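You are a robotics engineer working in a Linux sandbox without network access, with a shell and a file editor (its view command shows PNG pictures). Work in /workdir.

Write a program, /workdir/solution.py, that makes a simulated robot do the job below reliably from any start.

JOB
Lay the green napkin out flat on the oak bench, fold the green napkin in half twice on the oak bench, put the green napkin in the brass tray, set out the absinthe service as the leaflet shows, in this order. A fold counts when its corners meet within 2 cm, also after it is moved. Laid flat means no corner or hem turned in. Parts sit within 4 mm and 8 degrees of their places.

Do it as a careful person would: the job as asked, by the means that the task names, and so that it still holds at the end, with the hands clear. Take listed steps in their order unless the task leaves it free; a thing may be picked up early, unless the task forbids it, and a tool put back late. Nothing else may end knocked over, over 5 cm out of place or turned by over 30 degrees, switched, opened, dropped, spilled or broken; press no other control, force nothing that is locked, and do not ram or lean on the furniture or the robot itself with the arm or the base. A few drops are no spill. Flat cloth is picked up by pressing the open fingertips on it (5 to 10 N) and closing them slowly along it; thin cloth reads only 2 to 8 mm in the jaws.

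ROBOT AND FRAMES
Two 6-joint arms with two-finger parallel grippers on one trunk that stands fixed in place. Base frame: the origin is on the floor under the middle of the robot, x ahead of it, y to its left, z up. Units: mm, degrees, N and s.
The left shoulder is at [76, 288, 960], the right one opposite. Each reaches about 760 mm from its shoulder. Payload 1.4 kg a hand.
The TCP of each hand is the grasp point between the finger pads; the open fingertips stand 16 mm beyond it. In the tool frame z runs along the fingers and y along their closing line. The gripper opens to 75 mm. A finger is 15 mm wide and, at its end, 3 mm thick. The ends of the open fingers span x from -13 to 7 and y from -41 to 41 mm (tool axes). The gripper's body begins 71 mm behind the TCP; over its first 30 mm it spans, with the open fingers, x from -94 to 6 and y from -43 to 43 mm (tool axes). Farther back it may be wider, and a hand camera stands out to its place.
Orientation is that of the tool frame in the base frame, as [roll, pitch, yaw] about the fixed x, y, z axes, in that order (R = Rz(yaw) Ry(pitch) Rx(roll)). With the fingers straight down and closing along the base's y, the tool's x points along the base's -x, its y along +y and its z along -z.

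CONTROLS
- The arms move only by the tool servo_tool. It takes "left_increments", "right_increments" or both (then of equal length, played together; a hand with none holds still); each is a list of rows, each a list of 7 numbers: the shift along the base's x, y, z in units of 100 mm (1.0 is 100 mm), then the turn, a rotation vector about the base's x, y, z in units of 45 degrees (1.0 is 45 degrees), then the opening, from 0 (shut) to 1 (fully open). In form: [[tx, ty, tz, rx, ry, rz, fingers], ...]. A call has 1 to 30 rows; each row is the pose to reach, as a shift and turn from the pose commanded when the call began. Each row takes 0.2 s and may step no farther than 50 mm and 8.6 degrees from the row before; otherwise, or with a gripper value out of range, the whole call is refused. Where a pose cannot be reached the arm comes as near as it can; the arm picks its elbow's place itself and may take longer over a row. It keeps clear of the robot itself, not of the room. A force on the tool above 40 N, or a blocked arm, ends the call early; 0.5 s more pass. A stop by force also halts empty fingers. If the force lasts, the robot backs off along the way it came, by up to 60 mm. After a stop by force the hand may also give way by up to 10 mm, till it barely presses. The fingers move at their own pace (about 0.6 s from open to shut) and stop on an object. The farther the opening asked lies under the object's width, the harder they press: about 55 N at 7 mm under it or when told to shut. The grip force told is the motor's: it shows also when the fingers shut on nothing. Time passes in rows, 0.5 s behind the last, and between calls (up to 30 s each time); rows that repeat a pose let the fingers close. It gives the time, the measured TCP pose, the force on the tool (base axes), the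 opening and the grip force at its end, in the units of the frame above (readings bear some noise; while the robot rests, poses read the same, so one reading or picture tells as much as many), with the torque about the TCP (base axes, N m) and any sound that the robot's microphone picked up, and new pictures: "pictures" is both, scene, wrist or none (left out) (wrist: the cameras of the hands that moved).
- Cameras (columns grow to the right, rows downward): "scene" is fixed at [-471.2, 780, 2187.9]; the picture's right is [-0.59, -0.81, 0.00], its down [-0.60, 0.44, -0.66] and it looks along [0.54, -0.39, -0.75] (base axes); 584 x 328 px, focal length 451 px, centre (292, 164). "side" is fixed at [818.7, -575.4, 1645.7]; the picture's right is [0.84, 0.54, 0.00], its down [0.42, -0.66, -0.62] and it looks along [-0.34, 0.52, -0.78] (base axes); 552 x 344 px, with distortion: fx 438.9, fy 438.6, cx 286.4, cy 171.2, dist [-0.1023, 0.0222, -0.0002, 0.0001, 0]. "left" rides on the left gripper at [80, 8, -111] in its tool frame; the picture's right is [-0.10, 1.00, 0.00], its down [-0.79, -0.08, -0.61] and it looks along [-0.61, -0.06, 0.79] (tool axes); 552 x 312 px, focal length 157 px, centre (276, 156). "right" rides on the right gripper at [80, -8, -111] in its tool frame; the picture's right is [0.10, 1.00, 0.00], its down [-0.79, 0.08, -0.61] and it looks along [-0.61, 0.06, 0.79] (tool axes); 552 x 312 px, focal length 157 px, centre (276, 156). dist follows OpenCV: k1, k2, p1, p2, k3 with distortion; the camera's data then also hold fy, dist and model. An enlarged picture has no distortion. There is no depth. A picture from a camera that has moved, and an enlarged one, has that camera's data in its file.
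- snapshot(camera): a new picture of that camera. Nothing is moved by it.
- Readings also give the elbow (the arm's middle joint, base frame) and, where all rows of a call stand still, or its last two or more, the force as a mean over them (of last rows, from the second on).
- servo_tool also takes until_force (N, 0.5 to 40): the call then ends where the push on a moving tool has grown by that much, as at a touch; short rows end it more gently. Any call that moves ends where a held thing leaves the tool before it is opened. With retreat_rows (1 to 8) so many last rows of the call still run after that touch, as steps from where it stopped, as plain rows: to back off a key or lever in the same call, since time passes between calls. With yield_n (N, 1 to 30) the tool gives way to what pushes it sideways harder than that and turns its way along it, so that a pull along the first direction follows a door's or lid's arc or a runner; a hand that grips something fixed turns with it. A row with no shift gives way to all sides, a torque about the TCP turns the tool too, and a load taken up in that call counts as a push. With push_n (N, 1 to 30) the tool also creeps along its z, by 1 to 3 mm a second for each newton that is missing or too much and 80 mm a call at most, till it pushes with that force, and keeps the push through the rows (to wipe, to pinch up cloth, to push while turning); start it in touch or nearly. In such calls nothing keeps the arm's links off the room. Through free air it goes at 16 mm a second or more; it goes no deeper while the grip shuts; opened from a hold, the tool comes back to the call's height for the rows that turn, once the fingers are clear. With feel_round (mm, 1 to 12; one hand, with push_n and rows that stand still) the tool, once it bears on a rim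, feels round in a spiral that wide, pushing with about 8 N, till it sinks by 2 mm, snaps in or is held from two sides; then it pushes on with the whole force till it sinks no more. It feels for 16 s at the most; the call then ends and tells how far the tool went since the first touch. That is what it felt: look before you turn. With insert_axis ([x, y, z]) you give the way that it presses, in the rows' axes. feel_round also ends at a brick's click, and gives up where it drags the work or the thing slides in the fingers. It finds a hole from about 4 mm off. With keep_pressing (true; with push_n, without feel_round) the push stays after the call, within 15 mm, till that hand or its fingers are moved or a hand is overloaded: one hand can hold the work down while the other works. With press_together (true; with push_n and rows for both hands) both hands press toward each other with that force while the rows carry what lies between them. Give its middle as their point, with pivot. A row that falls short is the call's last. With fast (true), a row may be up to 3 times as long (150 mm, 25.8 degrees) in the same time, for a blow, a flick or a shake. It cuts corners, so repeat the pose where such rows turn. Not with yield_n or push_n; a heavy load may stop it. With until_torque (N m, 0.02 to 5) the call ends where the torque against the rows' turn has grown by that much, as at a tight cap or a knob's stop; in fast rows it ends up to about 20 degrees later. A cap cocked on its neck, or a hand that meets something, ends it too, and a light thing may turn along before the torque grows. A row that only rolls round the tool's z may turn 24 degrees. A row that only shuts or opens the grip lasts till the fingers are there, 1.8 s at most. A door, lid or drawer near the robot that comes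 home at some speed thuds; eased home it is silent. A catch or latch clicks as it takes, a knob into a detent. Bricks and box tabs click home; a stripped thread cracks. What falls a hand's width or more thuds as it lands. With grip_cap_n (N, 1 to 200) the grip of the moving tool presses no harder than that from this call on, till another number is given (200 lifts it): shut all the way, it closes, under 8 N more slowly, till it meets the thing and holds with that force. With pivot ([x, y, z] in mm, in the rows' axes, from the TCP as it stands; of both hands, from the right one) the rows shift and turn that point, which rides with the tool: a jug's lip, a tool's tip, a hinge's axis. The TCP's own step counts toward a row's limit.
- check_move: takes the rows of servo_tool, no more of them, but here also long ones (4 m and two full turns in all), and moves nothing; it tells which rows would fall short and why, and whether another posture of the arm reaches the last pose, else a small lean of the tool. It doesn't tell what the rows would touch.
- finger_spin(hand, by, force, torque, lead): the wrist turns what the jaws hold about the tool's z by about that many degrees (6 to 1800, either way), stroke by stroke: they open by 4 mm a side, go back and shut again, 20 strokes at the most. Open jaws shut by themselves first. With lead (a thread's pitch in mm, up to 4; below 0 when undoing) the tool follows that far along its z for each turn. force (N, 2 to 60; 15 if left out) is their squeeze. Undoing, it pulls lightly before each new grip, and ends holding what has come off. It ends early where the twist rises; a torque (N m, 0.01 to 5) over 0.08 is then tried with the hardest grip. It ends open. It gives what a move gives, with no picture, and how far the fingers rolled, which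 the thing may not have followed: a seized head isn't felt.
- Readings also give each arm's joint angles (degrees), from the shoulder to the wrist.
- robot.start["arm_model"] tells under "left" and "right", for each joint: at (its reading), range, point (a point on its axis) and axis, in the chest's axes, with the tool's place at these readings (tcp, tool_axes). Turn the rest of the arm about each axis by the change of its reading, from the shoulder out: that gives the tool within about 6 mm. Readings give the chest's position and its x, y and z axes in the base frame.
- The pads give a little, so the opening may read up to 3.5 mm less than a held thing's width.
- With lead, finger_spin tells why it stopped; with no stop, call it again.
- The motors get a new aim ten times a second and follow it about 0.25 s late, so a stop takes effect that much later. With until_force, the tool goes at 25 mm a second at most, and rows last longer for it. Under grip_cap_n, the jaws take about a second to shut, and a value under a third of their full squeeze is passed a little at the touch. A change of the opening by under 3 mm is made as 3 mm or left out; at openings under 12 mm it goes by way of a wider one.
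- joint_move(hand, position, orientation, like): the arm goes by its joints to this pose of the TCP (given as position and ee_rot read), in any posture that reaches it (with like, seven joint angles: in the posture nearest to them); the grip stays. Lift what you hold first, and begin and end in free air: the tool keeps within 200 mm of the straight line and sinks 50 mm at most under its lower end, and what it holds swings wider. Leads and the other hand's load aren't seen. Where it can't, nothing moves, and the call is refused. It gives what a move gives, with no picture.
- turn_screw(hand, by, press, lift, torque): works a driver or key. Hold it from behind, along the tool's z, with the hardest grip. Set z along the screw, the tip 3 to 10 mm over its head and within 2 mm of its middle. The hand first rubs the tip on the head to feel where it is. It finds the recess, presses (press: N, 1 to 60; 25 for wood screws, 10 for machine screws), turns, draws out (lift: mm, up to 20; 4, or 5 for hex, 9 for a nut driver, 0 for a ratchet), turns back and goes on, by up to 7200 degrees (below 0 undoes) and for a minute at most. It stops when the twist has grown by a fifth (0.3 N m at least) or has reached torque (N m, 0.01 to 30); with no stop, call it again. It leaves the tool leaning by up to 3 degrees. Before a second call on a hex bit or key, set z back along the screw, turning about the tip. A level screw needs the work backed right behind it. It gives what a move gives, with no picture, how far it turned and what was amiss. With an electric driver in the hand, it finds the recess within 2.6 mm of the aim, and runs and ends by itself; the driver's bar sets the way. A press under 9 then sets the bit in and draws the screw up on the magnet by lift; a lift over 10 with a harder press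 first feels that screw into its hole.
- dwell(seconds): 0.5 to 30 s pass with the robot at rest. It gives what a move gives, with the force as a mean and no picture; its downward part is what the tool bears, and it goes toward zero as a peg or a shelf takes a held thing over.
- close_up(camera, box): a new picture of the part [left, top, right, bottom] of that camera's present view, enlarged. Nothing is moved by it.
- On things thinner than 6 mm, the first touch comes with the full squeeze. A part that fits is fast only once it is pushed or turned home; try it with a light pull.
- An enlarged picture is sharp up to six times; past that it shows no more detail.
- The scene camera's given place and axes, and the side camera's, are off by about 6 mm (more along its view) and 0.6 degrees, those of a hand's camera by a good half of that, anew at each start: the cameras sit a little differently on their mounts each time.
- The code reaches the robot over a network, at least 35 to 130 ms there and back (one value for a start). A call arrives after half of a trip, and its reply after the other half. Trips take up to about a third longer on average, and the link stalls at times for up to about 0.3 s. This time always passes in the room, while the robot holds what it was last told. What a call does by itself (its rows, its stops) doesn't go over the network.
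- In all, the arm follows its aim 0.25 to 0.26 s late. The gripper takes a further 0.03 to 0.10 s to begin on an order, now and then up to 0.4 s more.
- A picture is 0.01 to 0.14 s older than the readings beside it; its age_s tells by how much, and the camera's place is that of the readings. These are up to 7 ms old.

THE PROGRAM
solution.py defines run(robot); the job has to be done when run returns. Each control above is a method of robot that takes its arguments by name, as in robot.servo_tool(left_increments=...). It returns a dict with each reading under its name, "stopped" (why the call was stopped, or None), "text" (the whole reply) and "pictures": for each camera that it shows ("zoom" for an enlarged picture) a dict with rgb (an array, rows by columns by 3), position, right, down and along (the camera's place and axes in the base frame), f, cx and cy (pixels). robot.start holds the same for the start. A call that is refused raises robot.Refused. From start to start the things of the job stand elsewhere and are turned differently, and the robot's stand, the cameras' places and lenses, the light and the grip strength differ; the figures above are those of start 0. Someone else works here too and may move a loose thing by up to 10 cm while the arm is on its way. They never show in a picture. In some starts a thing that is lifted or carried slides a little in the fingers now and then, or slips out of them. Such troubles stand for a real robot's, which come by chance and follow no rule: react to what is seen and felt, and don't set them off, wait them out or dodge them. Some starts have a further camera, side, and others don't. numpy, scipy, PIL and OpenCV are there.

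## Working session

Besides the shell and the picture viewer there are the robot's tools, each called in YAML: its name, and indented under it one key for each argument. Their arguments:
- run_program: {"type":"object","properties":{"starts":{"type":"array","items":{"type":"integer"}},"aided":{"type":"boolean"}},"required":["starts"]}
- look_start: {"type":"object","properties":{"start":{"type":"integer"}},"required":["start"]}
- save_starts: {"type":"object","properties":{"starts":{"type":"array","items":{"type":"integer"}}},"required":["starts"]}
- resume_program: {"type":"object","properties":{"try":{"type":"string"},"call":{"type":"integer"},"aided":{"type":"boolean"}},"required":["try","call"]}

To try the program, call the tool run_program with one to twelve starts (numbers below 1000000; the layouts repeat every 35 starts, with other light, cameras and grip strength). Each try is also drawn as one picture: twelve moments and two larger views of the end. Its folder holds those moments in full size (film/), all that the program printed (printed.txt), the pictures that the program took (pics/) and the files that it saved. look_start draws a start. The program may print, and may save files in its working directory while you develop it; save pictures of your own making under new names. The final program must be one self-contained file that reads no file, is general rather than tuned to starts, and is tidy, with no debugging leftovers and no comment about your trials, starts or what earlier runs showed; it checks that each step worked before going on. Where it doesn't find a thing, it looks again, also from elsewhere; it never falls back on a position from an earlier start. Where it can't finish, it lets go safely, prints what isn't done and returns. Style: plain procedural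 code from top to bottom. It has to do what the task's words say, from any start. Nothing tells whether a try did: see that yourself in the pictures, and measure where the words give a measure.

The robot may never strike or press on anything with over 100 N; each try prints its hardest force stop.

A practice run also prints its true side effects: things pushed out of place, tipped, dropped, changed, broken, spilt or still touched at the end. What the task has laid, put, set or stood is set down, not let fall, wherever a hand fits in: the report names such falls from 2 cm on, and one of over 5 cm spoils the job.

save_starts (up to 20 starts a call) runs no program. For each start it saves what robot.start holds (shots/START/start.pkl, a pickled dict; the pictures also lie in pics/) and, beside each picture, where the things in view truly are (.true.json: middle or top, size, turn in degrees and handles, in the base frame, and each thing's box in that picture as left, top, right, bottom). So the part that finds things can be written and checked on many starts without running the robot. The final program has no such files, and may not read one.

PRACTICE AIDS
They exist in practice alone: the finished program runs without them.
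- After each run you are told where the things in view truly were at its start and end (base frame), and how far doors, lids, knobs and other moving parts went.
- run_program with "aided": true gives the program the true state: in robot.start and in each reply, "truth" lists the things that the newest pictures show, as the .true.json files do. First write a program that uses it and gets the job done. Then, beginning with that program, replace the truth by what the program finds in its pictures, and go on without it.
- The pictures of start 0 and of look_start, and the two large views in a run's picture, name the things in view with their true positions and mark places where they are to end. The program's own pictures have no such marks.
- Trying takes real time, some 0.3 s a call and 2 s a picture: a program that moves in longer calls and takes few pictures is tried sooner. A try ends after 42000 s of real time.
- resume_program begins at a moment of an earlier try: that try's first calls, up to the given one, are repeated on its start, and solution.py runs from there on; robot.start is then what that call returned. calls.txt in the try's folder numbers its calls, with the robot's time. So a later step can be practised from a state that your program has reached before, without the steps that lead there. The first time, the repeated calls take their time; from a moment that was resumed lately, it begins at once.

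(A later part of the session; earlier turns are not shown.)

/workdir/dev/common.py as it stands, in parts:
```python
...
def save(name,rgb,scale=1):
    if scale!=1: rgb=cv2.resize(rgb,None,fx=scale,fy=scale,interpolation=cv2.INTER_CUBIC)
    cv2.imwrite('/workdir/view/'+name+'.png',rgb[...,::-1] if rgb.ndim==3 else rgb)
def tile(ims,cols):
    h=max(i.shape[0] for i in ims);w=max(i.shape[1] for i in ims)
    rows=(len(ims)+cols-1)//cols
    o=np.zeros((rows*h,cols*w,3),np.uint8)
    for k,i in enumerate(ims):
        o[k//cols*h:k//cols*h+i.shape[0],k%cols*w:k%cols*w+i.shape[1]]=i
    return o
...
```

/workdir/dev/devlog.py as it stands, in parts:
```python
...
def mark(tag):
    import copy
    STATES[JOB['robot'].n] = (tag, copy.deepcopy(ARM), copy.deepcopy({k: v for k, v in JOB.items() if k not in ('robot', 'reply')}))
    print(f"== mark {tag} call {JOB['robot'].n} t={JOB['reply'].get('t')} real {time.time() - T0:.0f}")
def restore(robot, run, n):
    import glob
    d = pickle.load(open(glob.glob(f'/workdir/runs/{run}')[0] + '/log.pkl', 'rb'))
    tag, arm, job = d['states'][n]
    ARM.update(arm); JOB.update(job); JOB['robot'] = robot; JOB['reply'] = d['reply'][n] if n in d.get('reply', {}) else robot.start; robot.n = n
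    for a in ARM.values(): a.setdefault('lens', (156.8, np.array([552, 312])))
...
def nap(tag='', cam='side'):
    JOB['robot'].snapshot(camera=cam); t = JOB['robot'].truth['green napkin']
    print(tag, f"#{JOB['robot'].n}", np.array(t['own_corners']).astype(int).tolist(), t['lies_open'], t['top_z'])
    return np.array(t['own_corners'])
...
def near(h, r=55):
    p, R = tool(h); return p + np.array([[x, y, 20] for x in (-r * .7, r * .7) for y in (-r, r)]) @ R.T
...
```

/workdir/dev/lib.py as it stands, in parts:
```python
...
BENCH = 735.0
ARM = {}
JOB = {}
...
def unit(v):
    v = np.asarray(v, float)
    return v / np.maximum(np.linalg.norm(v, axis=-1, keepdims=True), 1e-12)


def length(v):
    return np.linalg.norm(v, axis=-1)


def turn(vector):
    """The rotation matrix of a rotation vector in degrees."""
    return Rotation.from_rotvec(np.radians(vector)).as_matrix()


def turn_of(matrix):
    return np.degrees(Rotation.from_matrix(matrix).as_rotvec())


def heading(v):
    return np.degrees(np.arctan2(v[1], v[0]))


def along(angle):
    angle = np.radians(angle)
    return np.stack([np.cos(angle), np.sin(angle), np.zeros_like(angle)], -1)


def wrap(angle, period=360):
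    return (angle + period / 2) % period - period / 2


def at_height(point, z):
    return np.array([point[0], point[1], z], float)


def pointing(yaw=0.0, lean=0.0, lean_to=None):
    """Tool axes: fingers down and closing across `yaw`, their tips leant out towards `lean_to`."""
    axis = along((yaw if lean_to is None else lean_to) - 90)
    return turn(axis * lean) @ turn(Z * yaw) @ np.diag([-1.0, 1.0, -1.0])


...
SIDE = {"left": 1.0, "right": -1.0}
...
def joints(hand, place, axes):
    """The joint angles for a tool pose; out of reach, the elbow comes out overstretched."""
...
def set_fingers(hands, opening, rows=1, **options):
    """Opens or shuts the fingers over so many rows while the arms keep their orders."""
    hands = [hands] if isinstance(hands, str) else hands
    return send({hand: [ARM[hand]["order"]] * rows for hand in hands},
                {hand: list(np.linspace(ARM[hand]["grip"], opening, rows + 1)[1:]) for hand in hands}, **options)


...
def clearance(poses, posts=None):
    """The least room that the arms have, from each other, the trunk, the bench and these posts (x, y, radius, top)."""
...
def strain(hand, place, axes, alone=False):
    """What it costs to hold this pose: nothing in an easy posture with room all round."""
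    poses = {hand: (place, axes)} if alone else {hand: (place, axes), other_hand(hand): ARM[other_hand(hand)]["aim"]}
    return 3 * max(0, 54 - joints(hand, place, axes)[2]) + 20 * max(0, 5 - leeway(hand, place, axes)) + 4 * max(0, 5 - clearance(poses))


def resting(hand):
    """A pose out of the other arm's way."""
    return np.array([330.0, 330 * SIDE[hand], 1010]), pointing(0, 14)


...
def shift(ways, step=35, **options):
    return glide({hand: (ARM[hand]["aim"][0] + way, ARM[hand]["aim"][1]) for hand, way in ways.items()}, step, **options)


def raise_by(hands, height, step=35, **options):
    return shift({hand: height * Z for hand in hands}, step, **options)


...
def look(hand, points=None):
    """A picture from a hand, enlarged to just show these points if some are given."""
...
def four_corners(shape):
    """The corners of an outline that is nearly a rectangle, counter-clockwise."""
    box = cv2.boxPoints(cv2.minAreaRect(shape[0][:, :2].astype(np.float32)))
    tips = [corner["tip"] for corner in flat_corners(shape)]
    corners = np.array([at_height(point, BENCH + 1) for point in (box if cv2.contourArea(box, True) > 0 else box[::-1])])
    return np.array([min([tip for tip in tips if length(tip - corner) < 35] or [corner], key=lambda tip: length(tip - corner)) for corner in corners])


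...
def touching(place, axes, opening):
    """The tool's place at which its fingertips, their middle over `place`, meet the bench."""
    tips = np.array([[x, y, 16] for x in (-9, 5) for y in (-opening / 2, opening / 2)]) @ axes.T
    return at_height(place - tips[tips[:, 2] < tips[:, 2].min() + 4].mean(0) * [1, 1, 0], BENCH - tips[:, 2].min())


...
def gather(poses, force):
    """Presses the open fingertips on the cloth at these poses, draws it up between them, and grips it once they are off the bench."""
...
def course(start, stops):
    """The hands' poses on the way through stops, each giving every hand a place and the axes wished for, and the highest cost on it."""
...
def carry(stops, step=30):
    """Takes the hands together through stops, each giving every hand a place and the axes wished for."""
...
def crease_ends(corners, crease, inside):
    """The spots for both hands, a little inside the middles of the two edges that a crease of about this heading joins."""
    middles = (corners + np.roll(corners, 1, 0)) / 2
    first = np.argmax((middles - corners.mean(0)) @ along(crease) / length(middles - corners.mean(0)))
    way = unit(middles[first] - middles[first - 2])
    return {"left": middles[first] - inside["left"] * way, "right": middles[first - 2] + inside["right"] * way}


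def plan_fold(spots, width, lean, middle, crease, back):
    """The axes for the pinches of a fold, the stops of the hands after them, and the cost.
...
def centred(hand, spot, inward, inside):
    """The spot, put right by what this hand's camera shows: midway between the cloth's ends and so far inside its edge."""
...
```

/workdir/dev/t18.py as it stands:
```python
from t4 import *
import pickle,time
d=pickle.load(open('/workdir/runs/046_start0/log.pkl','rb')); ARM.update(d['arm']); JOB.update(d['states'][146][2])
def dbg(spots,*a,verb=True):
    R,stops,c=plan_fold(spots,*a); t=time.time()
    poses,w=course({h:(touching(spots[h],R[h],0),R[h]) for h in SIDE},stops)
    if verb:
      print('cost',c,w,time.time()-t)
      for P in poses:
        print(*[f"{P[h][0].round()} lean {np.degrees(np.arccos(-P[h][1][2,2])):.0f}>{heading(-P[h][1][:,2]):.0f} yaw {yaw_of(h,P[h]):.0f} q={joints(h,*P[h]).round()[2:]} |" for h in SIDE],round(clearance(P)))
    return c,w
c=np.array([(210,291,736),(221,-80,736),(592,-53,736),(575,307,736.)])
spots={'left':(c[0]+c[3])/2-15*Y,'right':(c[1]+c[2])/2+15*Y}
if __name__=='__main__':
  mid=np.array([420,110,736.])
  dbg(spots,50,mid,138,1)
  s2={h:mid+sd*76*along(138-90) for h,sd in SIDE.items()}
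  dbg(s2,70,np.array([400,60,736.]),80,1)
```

```bash
cd /workdir/dev; cat devlog.py mk.sh m_unfold.py; tail -60 ../solution.py; cat film.py plog.py
```

```text
import pickle, time
class Logged:
    """dev only: records every call"""
    def __init__(self, robot):
        self._r = robot; self.start = robot.start; self.Refused = robot.Refused; self.log = [('start', {}, {k: v for k, v in robot.start.items() if k != 'pictures'}, {c: {a: b for a, b in p.items() if a != 'rgb'} for c, p in robot.start['pictures'].items()})]
        self.truth = {t['name']: t for t in robot.start.get('truth', [])}
        self.n = 0
    def __getattr__(self, name):
        def call(**kw):
            r = getattr(self._r, name)(**kw)
            self.n += 1
            self.truth.update({t['name']: t for t in r.get('truth', [])})
            if r.get('stopped') or 'out of reach' in r.get('text', ''):
                print('!! call', self.n, r.get('stopped'), [x for x in r['text'].split('\n') if 'out of reach' in x])
            self.log.append((name, kw, {k: v for k, v in r.items() if k != 'pictures'}, {c: {a: b for a, b in p.items() if a != 'rgb'} for c, p in r.get('pictures', {}).items()}))
            self.log[-1][2]['orders'] = {h: (a['order'], a['push'], a['aim']) for h, a in ARM.items()}
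            return r
        return call
VIEWS = []
_view_of = view_of
def view_of(hand, picture):
    v = _view_of(hand, picture); v['n'] = JOB['robot'].n; v['way'] = ARM[hand]['way']
    VIEWS.append({**{k: x for k, x in v.items() if k != 'rgb'}, 'raw': {a: b for a, b in picture.items() if a != 'rgb'}})
    return v
STATES = {}; T0 = time.time()
def mark(tag):
    import copy
    STATES[JOB['robot'].n] = (tag, copy.deepcopy(ARM), copy.deepcopy({k: v for k, v in JOB.items() if k not in ('robot', 'reply')}))
    print(f"== mark {tag} call {JOB['robot'].n} t={JOB['reply'].get('t')} real {time.time() - T0:.0f}")
def restore(robot, run, n):
    import glob
    d = pickle.load(open(glob.glob(f'/workdir/runs/{run}')[0] + '/log.pkl', 'rb'))
    tag, arm, job = d['states'][n]
    ARM.update(arm); JOB.update(job); JOB['robot'] = robot; JOB['reply'] = d['reply'][n] if n in d.get('reply', {}) else robot.start; robot.n = n
    for a in ARM.values(): a.setdefault('lens', (156.8, np.array([552, 312])))
def dump():
    pickle.dump(dict(log=JOB['robot'].log, views=VIEWS, arm=ARM, states=STATES), open('log.pkl', 'wb'))
def show(hand, tag=''):
    p, R = tool(hand); a = ARM[hand]; r = JOB['reply']
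    print(f"{tag} #{JOB['robot'].n} t={r['t']} {hand} p={p.round(1)} miss={(p - a['aim'][0]).round(1)} r={length(turn_of(R @ a['aim'][1].T)):.1f} F={r[hand + '_force']} open={r[hand + '_opening']} gf={r[hand + '_gripper_force']}")
def nap(tag='', cam='side'):
    JOB['robot'].snapshot(camera=cam); t = JOB['robot'].truth['green napkin']
    print(tag, f"#{JOB['robot'].n}", np.array(t['own_corners']).astype(int).tolist(), t['lies_open'], t['top_z'])
    return np.array(t['own_corners'])
np.set_printoptions(precision=2, suppress=True, linewidth=160)
def run(robot):
    robot = Logged(robot); JOB['robot'] = robot
    try:
        main(robot)
    finally:
        dump()
def out(h, p, lean, yaw=None):
    o = heading(np.array(p) - SHOULDER[h]); return (np.array(p, float), pointing(o if yaw is None else yaw, lean, o))
def top(h='left', box=((230, -120), (680, 260))):
    swing({h: (np.array([330, 130 * SIDE[h], 990.]), pointing(-15 * SIDE[h], -8))})
    return look(h)
def near(h, r=55):
    p, R = tool(h); return p + np.array([[x, y, 20] for x in (-r * .7, r * .7) for y in (-r, r)]) @ R.T
def mine(p):
    p = np.array(p, float); return p + np.radians(1.5) * np.cross(Z, p - [150, -70, 0])
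def park(*hs): swing({h: out(h, (300, 300 * SIDE[h], 980), 5) for h in hs})
def unpinch(hand, place, force=4, width=60):
    axes = ARM[hand]['aim'][1]
    p = touching(place, axes, 0)
    move(hand, p + 15 * Z, free=False)
    move(hand, p + 2 * Z, step=5, free=False)
    if force: move(hand, p, push=-force * Z, free=False)
    set_fingers(hand, width, rows=10)
    lift([hand])
def corners(c):
    print('   sides', length(c - np.roll(c, 1, 0)).round(), 'diag', length(c[:2] - c[2:]).round(), 'h', c[:, 2] - 736)
def desc(h, p, R): return f"{h} lean {np.degrees(np.arccos(-R[2,2])):.0f} body->{heading(-R[:,2]):.0f} cam->{heading(R[:,0]):.0f} q={joints(h,p,R).round()}"
POSTS0 = [(250, -170, 32, 834), (414, -181, 30, 856), (400, -279, 18, 824)] + [(519 + (y + 259) * -.01, y + 9, 45, 790) for y in (-185, -235, -285, -335)]

_outline = outline
def outline(views, *a, **k):
    sh = _outline(views, *a, **k); low, high, cell = (170, -180), (720, 400), 1.5
    g = level_grid(low, high, cell, BENCH + 1)
    im = sum(np.clip(sample(v['rgb'], project(v, g)) * 1.2, 0, 255) * seen(v, g)[..., None] for v in views) / np.maximum(sum(seen(v, g) * 1. for v in views), 1)[..., None]
    im = im.astype(np.uint8)[::-1, ::-1].copy(); px = lambda p: (int((high[1] - p[1]) / cell), int((high[0] - p[0]) / cell)); tag = f"#{JOB['robot'].n}"
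    if sh is not None:
        for p, gp in zip(*sh): cv2.circle(im, px(p), 0, (0, 0, 255) if gp < 3 else (0, 255, 255) if gp < 6 else (255, 255, 0) if gp < 12 else (255, 0, 0), -1)
        for c in flat_corners(sh):
            cv2.line(im, px(c['tip']), px(c['tip'] + 30 * along(c['inward'])), (255, 255, 255), 1); cv2.putText(im, f"{c['fault']:.1f}", px(c['tip']), 0, .45, (255, 255, 255), 1)
        tag += f' area {area(sh[0]) / 370 ** 2:.2f}'
    t = JOB['robot'].truth.get('green napkin')
    if t:
        for k, c in enumerate(t['own_corners']): cv2.circle(im, px(mine(c) if JOB.get('mine') else c), 3, (255, 0, 255), 1); cv2.putText(im, f"{k}:{c[2] - 736:.0f}", np.add(px(c), (5, 14)), 0, .4, (255, 0, 255), 1)
    cv2.putText(im, tag, (3, 14), 0, .45, (255, 255, 0), 1); cv2.imwrite(f"o{JOB['robot'].n:04d}.png", im[..., ::-1])
    return sh
#!/bin/bash
# dev build: src/*.py + devlog.py + main(robot) from stdin -> solution.py ; also lib.py for offline use
cd /workdir/dev; cat src/*.py > lib.py; cat lib.py devlog.py - > /workdir/solution.py; python3 -m py_compile /workdir/solution.py
def slide_tray(c, yaw, way):
    h = 'left'; u = along(yaw); p = at_height(c - 121 * u, 735 + 16 + 8)
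    R, cost = stances({h: ([yaw], [(p, 0), (p + way, 0)])}); R = R[h]
    travel({h: (p + 90 * Z, R)}, 30); move(h, p, step=15); set_fingers(h, 0, rows=4); show(h, 'rim')
    move(h, p + 3 * Z, free=False); move(h, p + way + 3 * Z, step=12, free=False); show(h, 'slid'); move(h, p + way, free=False)
    set_fingers(h, 30, rows=2); raise_by([h], 100)
def main(robot):
    restore(robot, '015_start0', 37); JOB.update(posts=POSTS0, lane=125, mine=1); JOB['bench hue'] = -0.27
    slide_tray(mine((439, 413, 735)), 88.5, np.array([-60, 70, 0.]))
    shape = survey((480, 110), 160); mark('heap')
    points = shape[0]; middle = points.mean(0)
    end = points[np.argmax((points - middle) @ along(60))]; inward = heading(middle - end); p = end + 30 * along(inward)
    R, cost = stances({'left': ([inward, inward + 20, inward - 20], [(at_height(p, 751), 0)])})
    stand_back('right'); pinch({'left': (p, R['left'], 0 * Z)}, 60, 4); ARM['left']['inner'] = np.sign(R['left'][1, 1]) * -1
    L = JOB['lane']
    carry([{'left': ((400, L + 60, 1000), None)}, {'left': ((380, L, 1210), None)}, {'left': ((380, L - 110, 1210), None)}]); nap('hung'); mark('hung')
    carry([{'left': ((380, L - 110, 1195), None)}, {'left': ((380, L + 240, 880), None)}], step=25); nap('dragged')
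    found = flat_corners(outline(inspect('right', square_round((380, L - 20), 130)))); print(found[:2]); mark('dragged')
    take_corners({'right': found[0]}); nap('Q'); mark('Q')
    carry([pair(380, 1080, 300, (-20, facing('right', 90)))]); apart = stretch(380, 1080, 300); nap('taut'); mark('taut')
    carry([pair(290, 1080, apart - 15), pair(290, 1030, apart - 15), pair(550, 790, apart - 15)], step=25); nap('triangle')
    set_fingers('left', 60, rows=3); raise_by(['left'], 90)
    found = flat_corners(outline(inspect('left', square_round((340, L), 150)))); print(found[:2]); mark('apex')
    print(f"{tag} #{JOB['robot'].n} t={r['t']} {hand} p={p.round(1)} miss={(p - a['aim'][0]).round(1)} r={length(turn_of(R @ a['aim'][1].T)):.1f} F={r[hand + '_force']} open={r[hand + '_opening']} gf={r[hand + '_gripper_force']}")
def nap(tag='', cam='side'):
    JOB['robot'].snapshot(camera=cam); t = JOB['robot'].truth['green napkin']
    print(tag, f"#{JOB['robot'].n}", np.array(t['own_corners']).astype(int).tolist(), t['lies_open'], t['top_z'])
    return np.array(t['own_corners'])
np.set_printoptions(precision=2, suppress=True, linewidth=160)
def run(robot):
    robot = Logged(robot); JOB['robot'] = robot
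    try:
        main(robot)
    finally:
        dump()
def out(h, p, lean, yaw=None):
    o = heading(np.array(p) - SHOULDER[h]); return (np.array(p, float), pointing(o if yaw is None else yaw, lean, o))
def top(h='left', box=((230, -120), (680, 260))):
    swing({h: (np.array([330, 130 * SIDE[h], 990.]), pointing(-15 * SIDE[h], -8))})
    return look(h)
def near(h, r=55):
    p, R = tool(h); return p + np.array([[x, y, 20] for x in (-r * .7, r * .7) for y in (-r, r)]) @ R.T
def mine(p):
    p = np.array(p, float); return p + np.radians(1.5) * np.cross(Z, p - [150, -70, 0])
def park(*hs): swing({h: out(h, (300, 300 * SIDE[h], 980), 5) for h in hs})
def unpinch(hand, place, force=4, width=60):
    axes = ARM[hand]['aim'][1]
    p = touching(place, axes, 0)
    move(hand, p + 15 * Z, free=False)
    move(hand, p + 2 * Z, step=5, free=False)
    if force: move(hand, p, push=-force * Z, free=False)
    set_fingers(hand, width, rows=10)
    lift([hand])
def corners(c):
    print('   sides', length(c - np.roll(c, 1, 0)).round(), 'diag', length(c[:2] - c[2:]).round(), 'h', c[:, 2] - 736)
def desc(h, p, R): return f"{h} lean {np.degrees(np.arccos(-R[2,2])):.0f} body->{heading(-R[:,2]):.0f} cam->{heading(R[:,0]):.0f} q={joints(h,p,R).round()}"
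POSTS0 = [(250, -170, 32, 834), (414, -181, 30, 856), (400, -279, 18, 824)] + [(519 + (y + 259) * -.01, y + 9, 45, 790) for y in (-185, -235, -285, -335)]

_outline = outline
def outline(views, *a, **k):
    sh = _outline(views, *a, **k); low, high, cell = (170, -180), (720, 400), 1.5
    g = level_grid(low, high, cell, BENCH + 1)
    im = sum(np.clip(sample(v['rgb'], project(v, g)) * 1.2, 0, 255) * seen(v, g)[..., None] for v in views) / np.maximum(sum(seen(v, g) * 1. for v in views), 1)[..., None]
    im = im.astype(np.uint8)[::-1, ::-1].copy(); px = lambda p: (int((high[1] - p[1]) / cell), int((high[0] - p[0]) / cell)); tag = f"#{JOB['robot'].n}"
    if sh is not None:
        for p, gp in zip(*sh): cv2.circle(im, px(p), 0, (0, 0, 255) if gp < 3 else (0, 255, 255) if gp < 6 else (255, 255, 0) if gp < 12 else (255, 0, 0), -1)
        for c in flat_corners(sh):
            cv2.line(im, px(c['tip']), px(c['tip'] + 30 * along(c['inward'])), (255, 255, 255), 1); cv2.putText(im, f"{c['fault']:.1f}", px(c['tip']), 0, .45, (255, 255, 255), 1)
        tag += f' area {area(sh[0]) / 370 ** 2:.2f}'
    t = JOB['robot'].truth.get('green napkin')
    if t:
        for k, c in enumerate(t['own_corners']): cv2.circle(im, px(mine(c) if JOB.get('mine') else c), 3, (255, 0, 255), 1); cv2.putText(im, f"{k}:{c[2] - 736:.0f}", np.add(px(c), (5, 14)), 0, .4, (255, 0, 255), 1)
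    cv2.putText(im, tag, (3, 14), 0, .45, (255, 255, 0), 1); cv2.imwrite(f"o{JOB['robot'].n:04d}.png", im[..., ::-1])
    return sh
def main(robot):
    restore(robot, '048_start0', 166)
    c = np.array([k['tip'] if isinstance(k, dict) else k for k in JOB['cs']]); c = c[np.argsort([heading(p - c.mean(0)) for p in c])]
    mid = np.array([410, 118, 736.])
    assert fold(c, 90, 1, mid, 138, 1)
    corners(nap('strip')); JOB['shape'] = survey(mid, 200); mark('strip')
    mid = np.array([410, 70, 736.])
    assert fold(four_corners(JOB['shape']), 48, 2, mid, 85, 1)
    corners(nap('quarter')); mark('quarter')
import sys
from common import *
run,cam,cols,sc=sys.argv[1],sys.argv[2],int(sys.argv[3]),float(sys.argv[4]);sl=sys.argv[5] if len(sys.argv)>5 else ':'
box=eval(sys.argv[6]) if len(sys.argv)>6 else (0,0,9999,9999)
fs=eval("sorted(glob.glob(f'/workdir/runs/{run}*/pics/*{cam}.png'),key=lambda f:int(os.path.basename(f).split('_')[0]))["+sl+"]")
print([os.path.basename(f)[:-4] for f in fs])
ims=[cv2.imread(f)[...,::-1][box[1]:box[3],box[0]:box[2]] for f in fs]
save('z',tile([cv2.resize(np.clip(255*(im/255.)**0.6,0,255).astype(np.uint8),None,fx=sc,fy=sc,interpolation=cv2.INTER_CUBIC if sc>1 else cv2.INTER_AREA) for im in ims],cols))
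import sys,pickle,glob,numpy as np
from lib import *
np.set_printoptions(precision=1,suppress=True,linewidth=190)
run,h,a,b=sys.argv[1],sys.argv[2],int(sys.argv[3]),int(sys.argv[4])
d=pickle.load(open(glob.glob(f'/workdir/runs/{run}*')[0]+'/log.pkl','rb'))
ARM.update(d['arm'])
for i,(name,kw,r,p) in enumerate(d['log']):
    if a<=i<=b and h+'_position' in r and kw.get(h+'_increments'):
        q=read_joints(h,r)+ARM[h]['offset']; o=r.get('orders',{}).get(h)
        P,R=forward(h,q)
        print(i,len(kw.get(h+'_increments',[])),P,'aim',o[2][0] if o else '','tilt %.2f'%np.degrees(R[2,1]),'y->%.0f'%heading(R[:,1]),'F',r[h+'_force'],'T',r[h+'_ft_torque'],'op',r[h+'_opening'],r[h+'_gripper_force'],r.get('stopped') or '')
```

```bash
cd /workdir
cd dev; ls ../runs/066_start0/pics | tr '\n' ' '; cat ../runs/066_start0/printed.txt | tail -32; python3 film.py 066 zoom 2 0.8 '-5:'
```

```text
204_zoom.json 204_zoom.png 206_left.json 206_left.png 207_right.json 207_right.png 208_side.json 208_side.png 221_side.json 221_side.png 222_zoom.json 222_zoom.png 223_zoom.json 223_zoom.png 236_side.json 236_side.png 237_zoom.json 237_zoom.png 238_zoom.json 238_zoom.png 241_side.json 241_side.png 243_side.json 243_side.png 247_side.json 247_side.png 251_zoom.json 251_zoom.png 254_zoom.json 254_zoom.png 256_zoom.json 256_zoom.png 258_zoom.json 258_zoom.png 263_zoom.json 263_zoom.png 265_zoom.json 265_zoom.png 267_zoom.json 267_zoom.png 269_zoom.json 269_zoom.png 271_left.json 271_left.png 272_right.json 272_right.png 289_zoom.json 289_zoom.png 290_side.json 290_side.png 293_left.json 293_left.png 294_right.json 294_right.png 295_side.json 295_side.png 308_side.json 308_side.png 309_zoom.json 309_zoom.png 310_zoom.json 310_zoom.png 325_side.json 325_side.png 326_zoom.json 326_zoom.png 327_zoom.json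 327_zoom.png 329_side.json 329_side.png 331_side.json 331_side.png 336_side.json 336_side.png down #203 [[344, 310, 736], [621, 55, 736], [620, 54, 738], [347, 307, 737]] 0.48 773.0
== mark down call 203 t=459.9 real 285
strip #207 [[345, 310, 736], [621, 55, 736], [620, 55, 739], [347, 307, 737]] 0.5 747.0
   sides [  4. 376.   3. 372.] diag [375. 372.] h [0. 0. 3. 1.]
== mark strip call 227 t=519.8 real 363
   fold 18 left lean 0 body->-180 cam->48 q=[  22.   46.   96.   39.   90. -110.] right lean 30 body->-132 cam->-132 q=[50. 45. 99.  5. 91.  2.]
   centred left [187.8 187. ] 22.0
   centred right [190.4 183. ] 14.2
sharp #247 [[345, 310, 736], [621, 55, 736], [620, 55, 739], [347, 307, 737]] 0.51 744.0
== mark sharp call 248 t=558.0 real 472
   centred left [187.8 187.9] 16.0
   centred right [190.4 187.5] 15.3
before #251 [[345, 310, 736], [621, 55, 736], [620, 55, 739], [347, 307, 737]] 0.51 744.0
   land {'left': array([-0.64,  1.76,  0.  ]), 'right': array([1.04, 0.48, 0.  ])}
!! call 256 stopped in row 3 (right hand): the held thing left the tool; the commanded pose is now the measured one []
pinched #264 [[356, 307, 736], [610, 54, 737], [607, 64, 740], [361, 301, 737]] 0.47 760.0
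== mark pinched call 264 t=579.5 real 615
   moved [ 10.  -8. -16.  14.] [1.8, 1.8]
   land {'left': array([-2.  ,  1.43,  0.  ]), 'right': array([-2.22, -0.87,  0.  ])}
   land {'left': array([ 0.45, -0.3 ,  0.  ])}
pinched #280 [[365, 296, 736], [609, 70, 737], [603, 82, 740], [375, 287, 737]] 0.44 773.0
== mark pinched call 280 t=605.8 real 829
   moved [ 24. -19. -31.  34.] [2.6, 1.8]
   carry cost 0.7
hang #284 [[515, 122, 744], [554, 141, 752], [559, 137, 765], [519, 130, 762]] 0.08 947.0
== mark hang call 284 t=612.2 real 868
   carry cost 12.7
down #286 [[506, 117, 736], [538, 149, 736], [522, 160, 737], [503, 128, 736]] 0.26 776.0
== mark down call 286 t=616.9 real 901
quarter #290 [[504, 114, 736], [539, 145, 736], [524, 157, 737], [502, 125, 736]] 0.27 775.0
   sides [11. 47. 19. 39.] diag [47. 42.] h [0. 0. 1. 0.]
== mark quarter call 290 t=623.5 real 922
['289_zoom', '309_zoom', '310_zoom', '326_zoom', '327_zoom']
```

View /workdir/view/z.png

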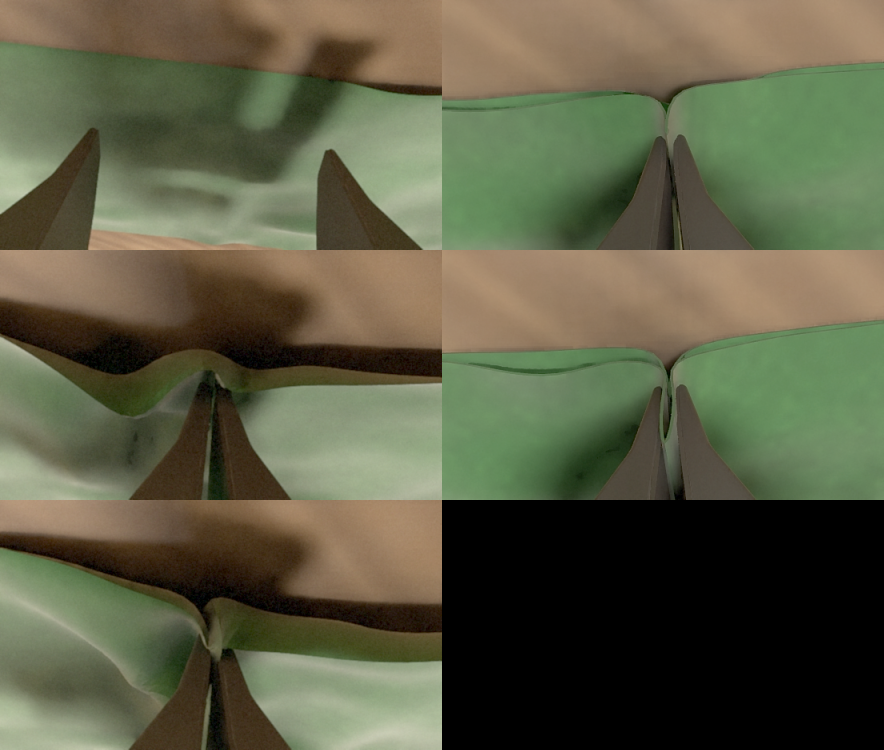

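```bash
cd /workdir/dev; cat >> devlog.py <<'E'
def variant():
    """dev only: pops the next variant from a queue file"""
    import fcntl
    with open('/workdir/dev/queue.txt', 'r+') as f:
        fcntl.flock(f, fcntl.LOCK_EX); lines = f.read().strip().split('\n'); f.seek(0); f.truncate(); f.write('\n'.join(lines[1:]))
    print('VARIANT', lines[0], time.strftime('%H:%M:%S')); return eval('dict(' + lines[0] + ')')
def spread(t): return f"spread {cdist(t, t).max():.0f} horiz {cdist(t[:, :2], t[:, :2]).max():.0f}"
E
cat > m_tmp.py <<'E'
def lay_stops(spots, axes, hanging, end, crease, back, tilt):
    across, start = spots["left"] - spots["right"], (spots["left"] + spots["right"]) / 2
    swivel, trail = wrap(crease - heading(across)), back * along(crease - 90)
    return [{hand: (at_height(place + side * length(across) / 2 * along(crease + (share - 1) * swivel), BENCH + 16 + height),
                     turn(t * np.cross(trail, Z)) @ turn(share * swivel * Z) @ axes[hand]) for hand, side in SIDE.items()}
             for place, height, share, t in [(start, hanging + 40, 0, 0), (end + 250 * trail, hanging + 30, 1, 25), (end + 240 * trail, hanging + 10, 1, 25),
                                             (end + 150 * trail, hanging - 22, 1, 30), (end + 70 * trail, hanging - 75, 1, tilt), (end + 20 * trail, 20, 1, tilt), (end, 10, 1, tilt)]]
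def main(robot):
    restore(robot, '066_start0', 248); V = variant()
    c = four_corners(JOB['shape']); inside = dict(left=V['il'], right=V['ir']); width = V['w']
    spots = crease_ends(c, 48, inside); across = unit(spots["left"] - spots["right"])
    axes = {h: ARM[h]['aim'][1] for h in SIDE}
    set_fingers(list(SIDE), width)
    spots = {hand: centred(hand, spots[hand], -side * across, inside[hand]) for hand, side in SIDE.items()}
    t0 = nap('before')
    for hands in V['order']:
        gather({hand: (touching(spots[hand], axes[hand], width), axes[hand]) for hand in hands}, V['f'])
        t = nap('pinched'); mark('pinched'); print('   moved', ((t - t0) @ np.cross(across, Z)).round(), ((t - t0) @ across).round(), [ARM[h]['opening'] for h in SIDE])
        for h in SIDE: look(h, near(h, 60))
    crease = 85; stops = lay_stops(spots, axes, 158, np.array([335, 75, 0.]), crease, 1, V['tilt'])
    carry(stops[:2], 20); nap('hang'); mark('hang')
    carry(stops[2:], 15); print(spread(nap('down'))); mark('down')
    shift({hand: 6 * Z for hand in SIDE}, grip=40, free=False)
    shift({hand: 35 * Z - 40 * along(crease - 90) for hand in SIDE}, 12, free=False)
    raise_by(SIDE, 80); print(spread(nap('quarter'))); mark('quarter')
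    for h in SIDE: look(h)
    print(time.strftime('%H:%M:%S'))
E
./mk.sh < m_tmp.py
cat > queue.txt <<'E'
il=14, ir=8, w=72, f=11, order=[('left','right')], tilt=40
il=14, ir=8, w=72, f=11, order=[('right',),('left',)], tilt=40
E
```

```text
(no output)
```

resume_program:
  try: "066_start0"
  call: 248
  aided: true

```text
start 0: the program ran to its end; ended at 604 s after 30 calls; force stops 0; side effects: none; picture: runs/067_start0/film.png
truly, at the start (base frame, mm): green napkin middle [499.0, 104.0, 758.0], its own corners [[436.0, 115.0, 736.0], [488.0, -4.0, 736.0], [492.0, 109.0, 806.0], [510.0, 226.0, 736.0]], 18% lying open; oak bench top [587.0, 220.0, 735.0], turned -90.0 degrees; linen tray top [439.0, 413.0, 739.0], turned -93.0 degrees; walnut serving plank middle [515.0, -259.0, 766.0], turned -91.0 degrees; reservoir glass middle [247.0, -173.0, 789.0], turned 176.0 degrees; small carafe middle [411.0, -188.0, 800.0], turned -63.0 degrees; absinthe miniature middle [394.0, -285.0, 784.0], turned -148.0 degrees; dripper bowl middle [282.0, -248.0, 756.0], turned -173.0 degrees; absinthe sugar cube middle [304.0, -149.0, 752.0], turned -151.0 degrees; carafe stopper middle [294.0, -391.0, 759.0], turned 71.0 degrees; stirrer middle [369.0, -371.0, 803.0], turned -91.0 degrees; absinthe board middle [401.0, -258.0, 753.0], turned -91.0 degrees; brass tray middle [439.0, 413.0, 746.0], turned -93.0 degrees
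truly, at the end (base frame, mm): green napkin middle [414.0, 64.0, 738.0], its own corners [[507.0, 149.0, 736.0], [530.0, 120.0, 737.0], [514.0, 142.0, 739.0], [500.0, 148.0, 736.0]], 27% lying open; oak bench top [587.0, 220.0, 735.0], turned -90.0 degrees; linen tray top [399.0, 484.0, 739.0], turned -95.0 degrees; walnut serving plank middle [515.0, -259.0, 766.0], turned -91.0 degrees; reservoir glass middle [247.0, -173.0, 789.0], turned 176.0 degrees; small carafe middle [411.0, -188.0, 800.0], turned -63.0 degrees; absinthe miniature middle [394.0, -285.0, 784.0], turned -148.0 degrees; dripper bowl middle [282.0, -248.0, 756.0], turned -173.0 degrees; absinthe sugar cube middle [304.0, -149.0, 752.0], turned -151.0 degrees; carafe stopper middle [294.0, -391.0, 759.0], turned 71.0 degrees; stirrer middle [369.0, -371.0, 803.0], turned -91.0 degrees; absinthe board middle [401.0, -258.0, 753.0], turned -91.0 degrees; brass tray middle [399.0, 484.0, 746.0], turned -95.0 degrees
VARIANT il=14, ir=8, w=72, f=11, order=[('left','right')], tilt=40 12:23:06
   centred left [188.8 187. ] 20.0
   centred right [195.3 182.6] 5.0
before #252 [[345, 310, 736], [621, 55, 736], [620, 55, 739], [347, 307, 737]] 0.51 744.0
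   land {'left': array([-2.3 ,  1.89,  0.  ]), 'right': array([0.4 , 0.84, 0.  ])}
   land {'left': array([ 0.78, -1.03,  0.  ])}
pinched #265 [[379, 293, 736], [596, 58, 737], [594, 69, 739], [380, 290, 737]] 0.43 773.0
== mark pinched call 265 t=583.5 real 596
   moved [ 37. -21. -29.  36.] [ 10. -14.  -7.   9.] [2.6, 2.4]
   carry cost 0.0
hang #269 [[594, 141, 768], [611, 117, 749], [628, 135, 771], [593, 141, 772]] 0.06 951.0
== mark hang call 269 t=590.3 real 646
   carry cost 2.5
down #272 [[507, 149, 736], [529, 120, 737], [513, 142, 738], [500, 148, 736]] 0.25 778.0
spread 40 horiz 40
== mark down call 272 t=598.1 real 704
!! call 275 None ['right hand out of reach, approached as far as the arm can: row 1 (row 1: the arm would meet the other arm; short by 17.0 mm and 1.0 degrees)']
quarter #276 [[507, 149, 736], [530, 120, 737], [514, 142, 739], [500, 148, 736]] 0.27 752.0
spread 41 horiz 41
== mark quarter call 276 t=603.5 real 723
12:27:45
```

resume_program:
  try: "066_start0"
  call: 248
  aided: true

```text
start 0: the program ran to its end; ended at 628 s after 44 calls; force stops 0; side effects: none; picture: runs/068_start0/film.png
truly, at the start (base frame, mm): green napkin middle [499.0, 104.0, 758.0], its own corners [[436.0, 115.0, 736.0], [488.0, -4.0, 736.0], [492.0, 109.0, 806.0], [510.0, 226.0, 736.0]], 18% lying open; oak bench top [587.0, 220.0, 735.0], turned -90.0 degrees; linen tray top [439.0, 413.0, 739.0], turned -93.0 degrees; walnut serving plank middle [515.0, -259.0, 766.0], turned -91.0 degrees; reservoir glass middle [247.0, -173.0, 789.0], turned 176.0 degrees; small carafe middle [411.0, -188.0, 800.0], turned -63.0 degrees; absinthe miniature middle [394.0, -285.0, 784.0], turned -148.0 degrees; dripper bowl middle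 [282.0, -248.0, 756.0], turned -173.0 degrees; absinthe sugar cube middle [304.0, -149.0, 752.0], turned -151.0 degrees; carafe stopper middle [294.0, -391.0, 759.0], turned 71.0 degrees; stirrer middle [369.0, -371.0, 803.0], turned -91.0 degrees; absinthe board middle [401.0, -258.0, 753.0], turned -91.0 degrees; brass tray middle [439.0, 413.0, 746.0], turned -93.0 degrees
truly, at the end (base frame, mm): green napkin middle [423.0, 36.0, 743.0], its own corners [[465.0, 25.0, 736.0], [558.0, -18.0, 736.0], [510.0, 139.0, 736.0], [477.0, 165.0, 738.0]], 33% lying open; oak bench top [587.0, 220.0, 735.0], turned -90.0 degrees; linen tray top [399.0, 484.0, 739.0], turned -95.0 degrees; walnut serving plank middle [515.0, -259.0, 766.0], turned -91.0 degrees; reservoir glass middle [247.0, -173.0, 789.0], turned 176.0 degrees; small carafe middle [411.0, -188.0, 800.0], turned -63.0 degrees; absinthe miniature middle [394.0, -285.0, 784.0], turned -148.0 degrees; dripper bowl middle [282.0, -248.0, 756.0], turned -173.0 degrees; absinthe sugar cube middle [304.0, -149.0, 752.0], turned -151.0 degrees; carafe stopper middle [294.0, -391.0, 759.0], turned 71.0 degrees; stirrer middle [369.0, -371.0, 803.0], turned -91.0 degrees; absinthe board middle [401.0, -258.0, 753.0], turned -91.0 degrees; brass tray middle [399.0, 484.0, 746.0], turned -95.0 degrees
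VARIANT il=14, ir=8, w=72, f=11, order=[('right',),('left',)], tilt=40 12:28:45
   centred left [188.6 187. ] 20.0
   centred right [195.2 182.3] 5.0
before #252 [[345, 310, 736], [621, 55, 736], [620, 55, 739], [347, 307, 737]] 0.51 744.0
   land {'right': array([-1.23,  1.21,  0.  ])}
!! call 256 stopped in row 13 (right hand): the held thing left the tool; the commanded pose is now the measured one []
pinched #264 [[336, 295, 736], [598, 41, 736], [594, 44, 738], [340, 289, 737]] 0.46 767.0
== mark pinched call 264 t=583.1 real 141
   moved [  3.  -8. -12.   7.] [-17. -26. -26. -18.] [71.9, 2.6]
   land {'left': array([-5.07,  1.56,  0.  ])}
   land {'left': array([-1.67,  0.84,  0.  ])}
pinched #279 [[373, 295, 736], [595, 66, 737], [590, 74, 741], [386, 284, 737]] 0.43 777.0
== mark pinched call 279 t=606.9 real 293
   moved [ 31. -27. -35.  44.] [ 8. -9. -6.  9.] [9.2, 2.6]
   carry cost 0.0
hang #283 [[497, 21, 736], [578, 18, 737], [620, 118, 768], [606, 122, 782]] 0.1 956.0
== mark hang call 283 t=613.7 real 335
   carry cost 2.4
down #286 [[464, 25, 736], [557, -18, 736], [509, 140, 736], [475, 166, 737]] 0.3 783.0
spread 201 horiz 201
== mark down call 286 t=621.5 real 382
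quarter #290 [[465, 25, 736], [558, -18, 736], [510, 139, 736], [477, 165, 738]] 0.33 767.0
spread 200 horiz 200
== mark quarter call 290 t=628.1 real 401
12:35:27
```

```bash
cd /workdir/dev; python3 - <<'E'
from common import *
import glob
def L(f): return np.clip(255*(cv2.imread(f)[...,::-1]/255.)**0.6,0,255).astype(np.uint8)
fs=sorted(glob.glob('/workdir/runs/067_start0/pics/*.png'),key=lambda f:int(os.path.basename(f).split('_')[0]))
print([os.path.basename(f) for f in fs][-12:])
z=[f for f in fs if 'zoom' in f][-2:]; s=[f for f in fs if 'side' in f][-3:]; w=[f for f in fs if 'left' in os.path.basename(f) or 'right' in os.path.basename(f)][-2:]
ims=[cv2.resize(L(f),(440,250)) for f in z+w]+[cv2.resize(L(f)[60:210,170:434],(440,250),interpolation=cv2.INTER_CUBIC) for f in s[-2:]]
save('z',tile(ims,2))
E
```

```text
['295_left.png', '296_right.png', '297_side.png', '310_side.png', '311_zoom.png', '312_zoom.png', '315_side.png', '318_side.png', '322_side.png', '323_left.png', '324_right.png']
```

View /workdir/view/z.png

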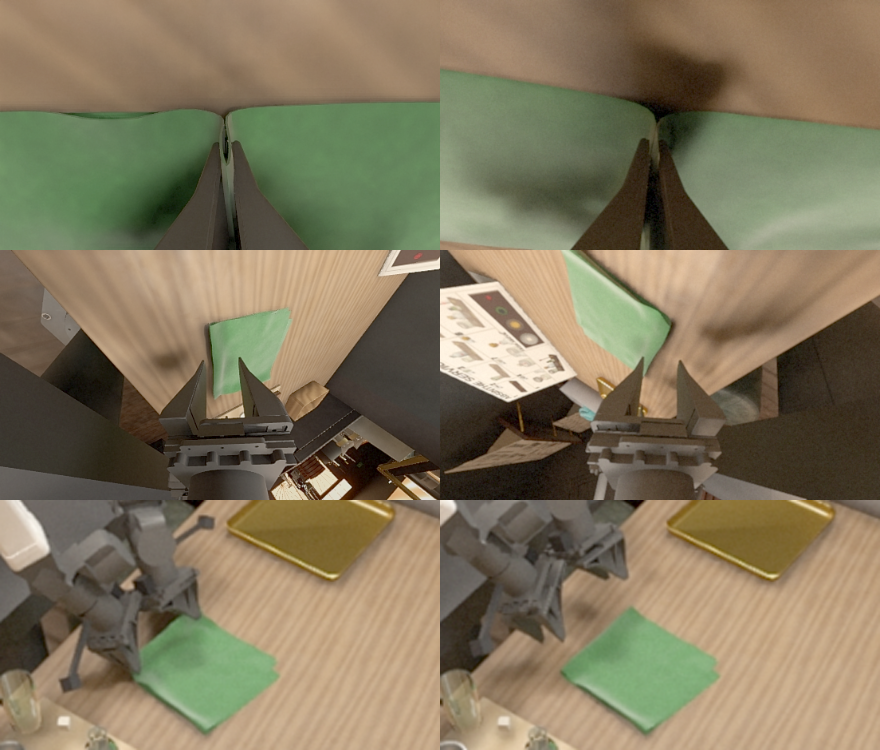

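```bash
cd /workdir/dev
cat t4.py | head -20; cat > t20.py <<'E'
from t4 import *
import lib
POSTS0 = [(250, -170, 32, 834), (414, -181, 30, 856), (400, -279, 18, 824)] + [(519 + (y + 259) * -.01, y + 9, 45, 790) for y in (-185, -235, -285, -335)]
JOB['posts']=POSTS0
for h in SIDE: ARM[h]['aim']=resting(h)
c=np.array([(210,291,736),(221,-80,736),(592,-53,736),(575,307,736.)])
def stops_for(spots, axes, hanging, end, crease, back, tilt, run):
    across, start = spots["left"] - spots["right"], (spots["left"] + spots["right"]) / 2
    swivel, trail = wrap(crease - heading(across)), back * along(crease - 90)
    return [{hand: (at_height(place + side * length(across) / 2 * along(crease + (share - 1) * swivel), BENCH + 16 + height),
                     turn(t * np.cross(trail, Z)) @ turn(share * swivel * Z) @ axes[hand]) for hand, side in SIDE.items()}
             for place, height, share, t in [(start, hanging + 40, 0, 0), (end + run * trail, hanging + 30, 1, 10), (end + 0.5*run * trail, hanging - 50, 1, 20),(end, 12, 1, tilt)]]
def desc(h, p, R): return f"{h} lean {np.degrees(np.arccos(-R[2,2])):.0f} body->{heading(-R[:,2]):.0f} cam->{heading(R[:,0]):.0f} q={joints(h,p,R).round()}"
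if __name__=='__main__':
  for crease in (150,165,180):
    for mid in ((400,110),(400,170),(420,140)):
        mid=np.array([*mid,736.]); spots=crease_ends(c,90,dict(left=16,right=16))
        axes,_,cost=plan_fold(spots,44,dict(left=0,right=0),mid,crease,1)
        end=mid-along(crease-90)*(92-33)
        stops=stops_for(spots,axes,152,end,crease,1,30,180)
        start={h:(touching(spots[h],axes[h],0),axes[h]) for h in SIDE}
        poses,worst=course(start,stops)
        dev=[round(length(turn_of(poses[-1][h][1]@stops[-1][h][1].T))) for h in SIDE]
        spot=mid+(92-12)*along(crease-90); R=pointing(crease-90,-38)
        print(crease,mid[:2],round(cost),round(worst,1),dev,'clear',round(min(clearance(p) for p in poses[1:])),'|',desc('left',touching(spot,R,0),R), round(strain('left',touching(spot,R,0),R,True)))
E
python3 t20.py
```

```text
import sys,time
from common import *
import lib
from lib import *
np.set_printoptions(precision=2,suppress=True,linewidth=170)
def reset(L,sel):
    ARM.clear();ARM.update({h:dict(a) for h,a in L['arm'].items()})
    for a in ARM.values(): a['offset']=np.zeros(6);a['mount_error']=np.zeros(6)
    vs=[dict(L['views'][i],play=np.zeros(6)) for i in sel]
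    for v in vs: update_view(v)
    return vs
def dbg(n,m,P):
    if not VERB: return
    s=f'{n} n={len(m)} med={np.median(m):.2f} '+' '.join(str(np.r_[a["offset"],a["mount_error"][:3]]) for a in ARM.values())
    print(s)
    if P is not None and n==2: dbg.h=np.histogram(P[:,2][P[:,2]!=735],np.arange(726.5,752,1))[0]
lib.DEBUG=dbg
if __name__=='__main__':
  VERB=len(sys.argv)==2
  for n in sys.argv[1:]:Traceback (most recent call last):
  File "/workdir/dev/t20.py", line 5, in <module>
    for h in SIDE: ARM[h]['aim']=resting(h)
                   ~~~^^^
KeyError: 'left'
```

```bash
cd /workdir/dev; head -8 t19.py; sed -i 's/^JOB\[.posts.\]=POSTS0/import pickle; _d=pickle.load(open("\/workdir\/runs\/066_start0\/log.pkl","rb")); ARM.update(_d["states"][227][1]); JOB["posts"]=POSTS0/' t20.py; time python3 t20.py
```

```text
from t18 import *
def st(plans,leans):
    options={}
    for hand,(place,line) in plans.items():
        ch=[(touching(place,axes,0),axes,abs(lean)/4) for q in (90,-90) for lean in leans[hand] for axes in [pointing(line+q,lean)]]
        costs=np.array([c+strain(hand,*p,alone=True) for *p,c in ch]);b=np.argsort(costs)[:30]
        options[hand]=[ch[k][1] for k in b],costs[b],np.array([balls(hand,*ch[k][:2]) for k in b])
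    (one,oc,a),(ot,otc,b)=options.values()
150 [400. 110.] 17 17.6 [24, 5] clear 8 | left lean 38 body->60 cam->-120 q=[-0. 67. 69. 65. 58. 54.] 0
150 [400. 170.] 11 16.7 [24, 5] clear 8 | left lean 38 body->60 cam->-120 q=[-8. 70. 64. 72. 61. 46.] 0
150 [420. 140.] 15 8.1 [20, 3] clear 12 | left lean 38 body->60 cam->-120 q=[-4. 74. 56. 74. 59. 50.] 0
165 [400. 110.] 30 43.0 [21, 14] clear 3 | left lean 38 body->75 cam->-105 q=[-3. 56. 93. 45. 54. 67.] 0
165 [400. 170.] 26 51.8 [22, 9] clear 4 | left lean 38 body->75 cam->-105 q=[-12.  58.  88.  53.  57.  57.] 0
165 [420. 140.] 29 39.2 [17, 12] clear 3 | left lean 38 body->75 cam->-105 q=[-7. 60. 84. 52. 55. 63.] 0
180 [400. 110.] 43 48.1 [23, 31] clear 2 | left lean 38 body->90 cam->-90 q=[ -5.  46. 115.  23.  52.  84.] 0
180 [400. 170.] 39 435.5 [21, 28] clear -1 | left lean 38 body->90 cam->-90 q=[-15.  49. 109.  33.  53.  71.] 0
180 [420. 140.] 42 149.6 [13, 31] clear -4 | left lean 38 body->90 cam->-90 q=[ -9.  50. 107.  31.  53.  78.] 0
real	0m6.095s
user	0m6.079s
sys	0m0.146s
```

```bash
cd /workdir/dev; cat > t21.py <<'E'
from t20 import *
J=_d['states'][227][2]; c=four_corners(J['shape']); spots=crease_ends(c,48,dict(left=12,right=8)); print(spots)
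hd=heading(spots['left']-spots['right'])
for lean in (26,32,38):
    R=pointing(hd,-lean); p=touching(spots['left'],R,0); print(desc('left',p,R),strain('left',p,R,True),clearance({'left':(p,R)}))
    p=p+200*Z; print('   up',desc('left',p,R),strain('left',p,R,True))
E
python3 t21.py
```

```text
Traceback (most recent call last):
  File "/workdir/dev/t21.py", line 2, in <module>
    J=_d['states'][227][2]; c=four_corners(J['shape']); spots=crease_ends(c,48,dict(left=12,right=8)); print(spots)
      ^^
NameError: name '_d' is not defined. Did you mean: 'id'?
```

```bash
cd /workdir/dev; sed -i 's/^from t20 import \*/from t20 import *\nfrom t20 import _d/' t21.py; python3 t21.py; grep -n "def pointing" -A4 src/00_head.py
```

```text
{'left': array([469.76, 180.12, 736.  ]), 'right': array([363.31,  61.53, 736.  ])}
left lean 26 body->48 cam->-132 q=[ 4. 72. 53. 72. 70. 49.] 3.856960328095873 13.041472226402789
   up left lean 26 body->48 cam->-132 q=[  4.  68.  10. 118.  70.  49.] 813.9201441452971
left lean 32 body->48 cam->-132 q=[ 3. 79. 40. 82. 66. 46.] 40.534557681467405 10.93997366893177
   up left lean 32 body->48 cam->-132 q=[  3.  70.   6. 125.  66.  46.] 965.1968141949122
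left lean 38 body->48 cam->-132 q=[  2.  94.  13. 100.  62.  43.] 437.5682467535221 8.521402703864965
   up left lean 38 body->48 cam->-132 q=[  2.  72.   2. 132.  62.  43.] 1119.8402454623188
60:def pointing(yaw=0.0, lean=0.0, lean_to=None):
61-    """Tool axes: fingers down and closing across `yaw`, their tips leant out towards `lean_to`."""
62-    axis = along((yaw if lean_to is None else lean_to) - 90)
63-    return turn(axis * lean) @ turn(Z * yaw) @ np.diag([-1.0, 1.0, -1.0])
64-
```

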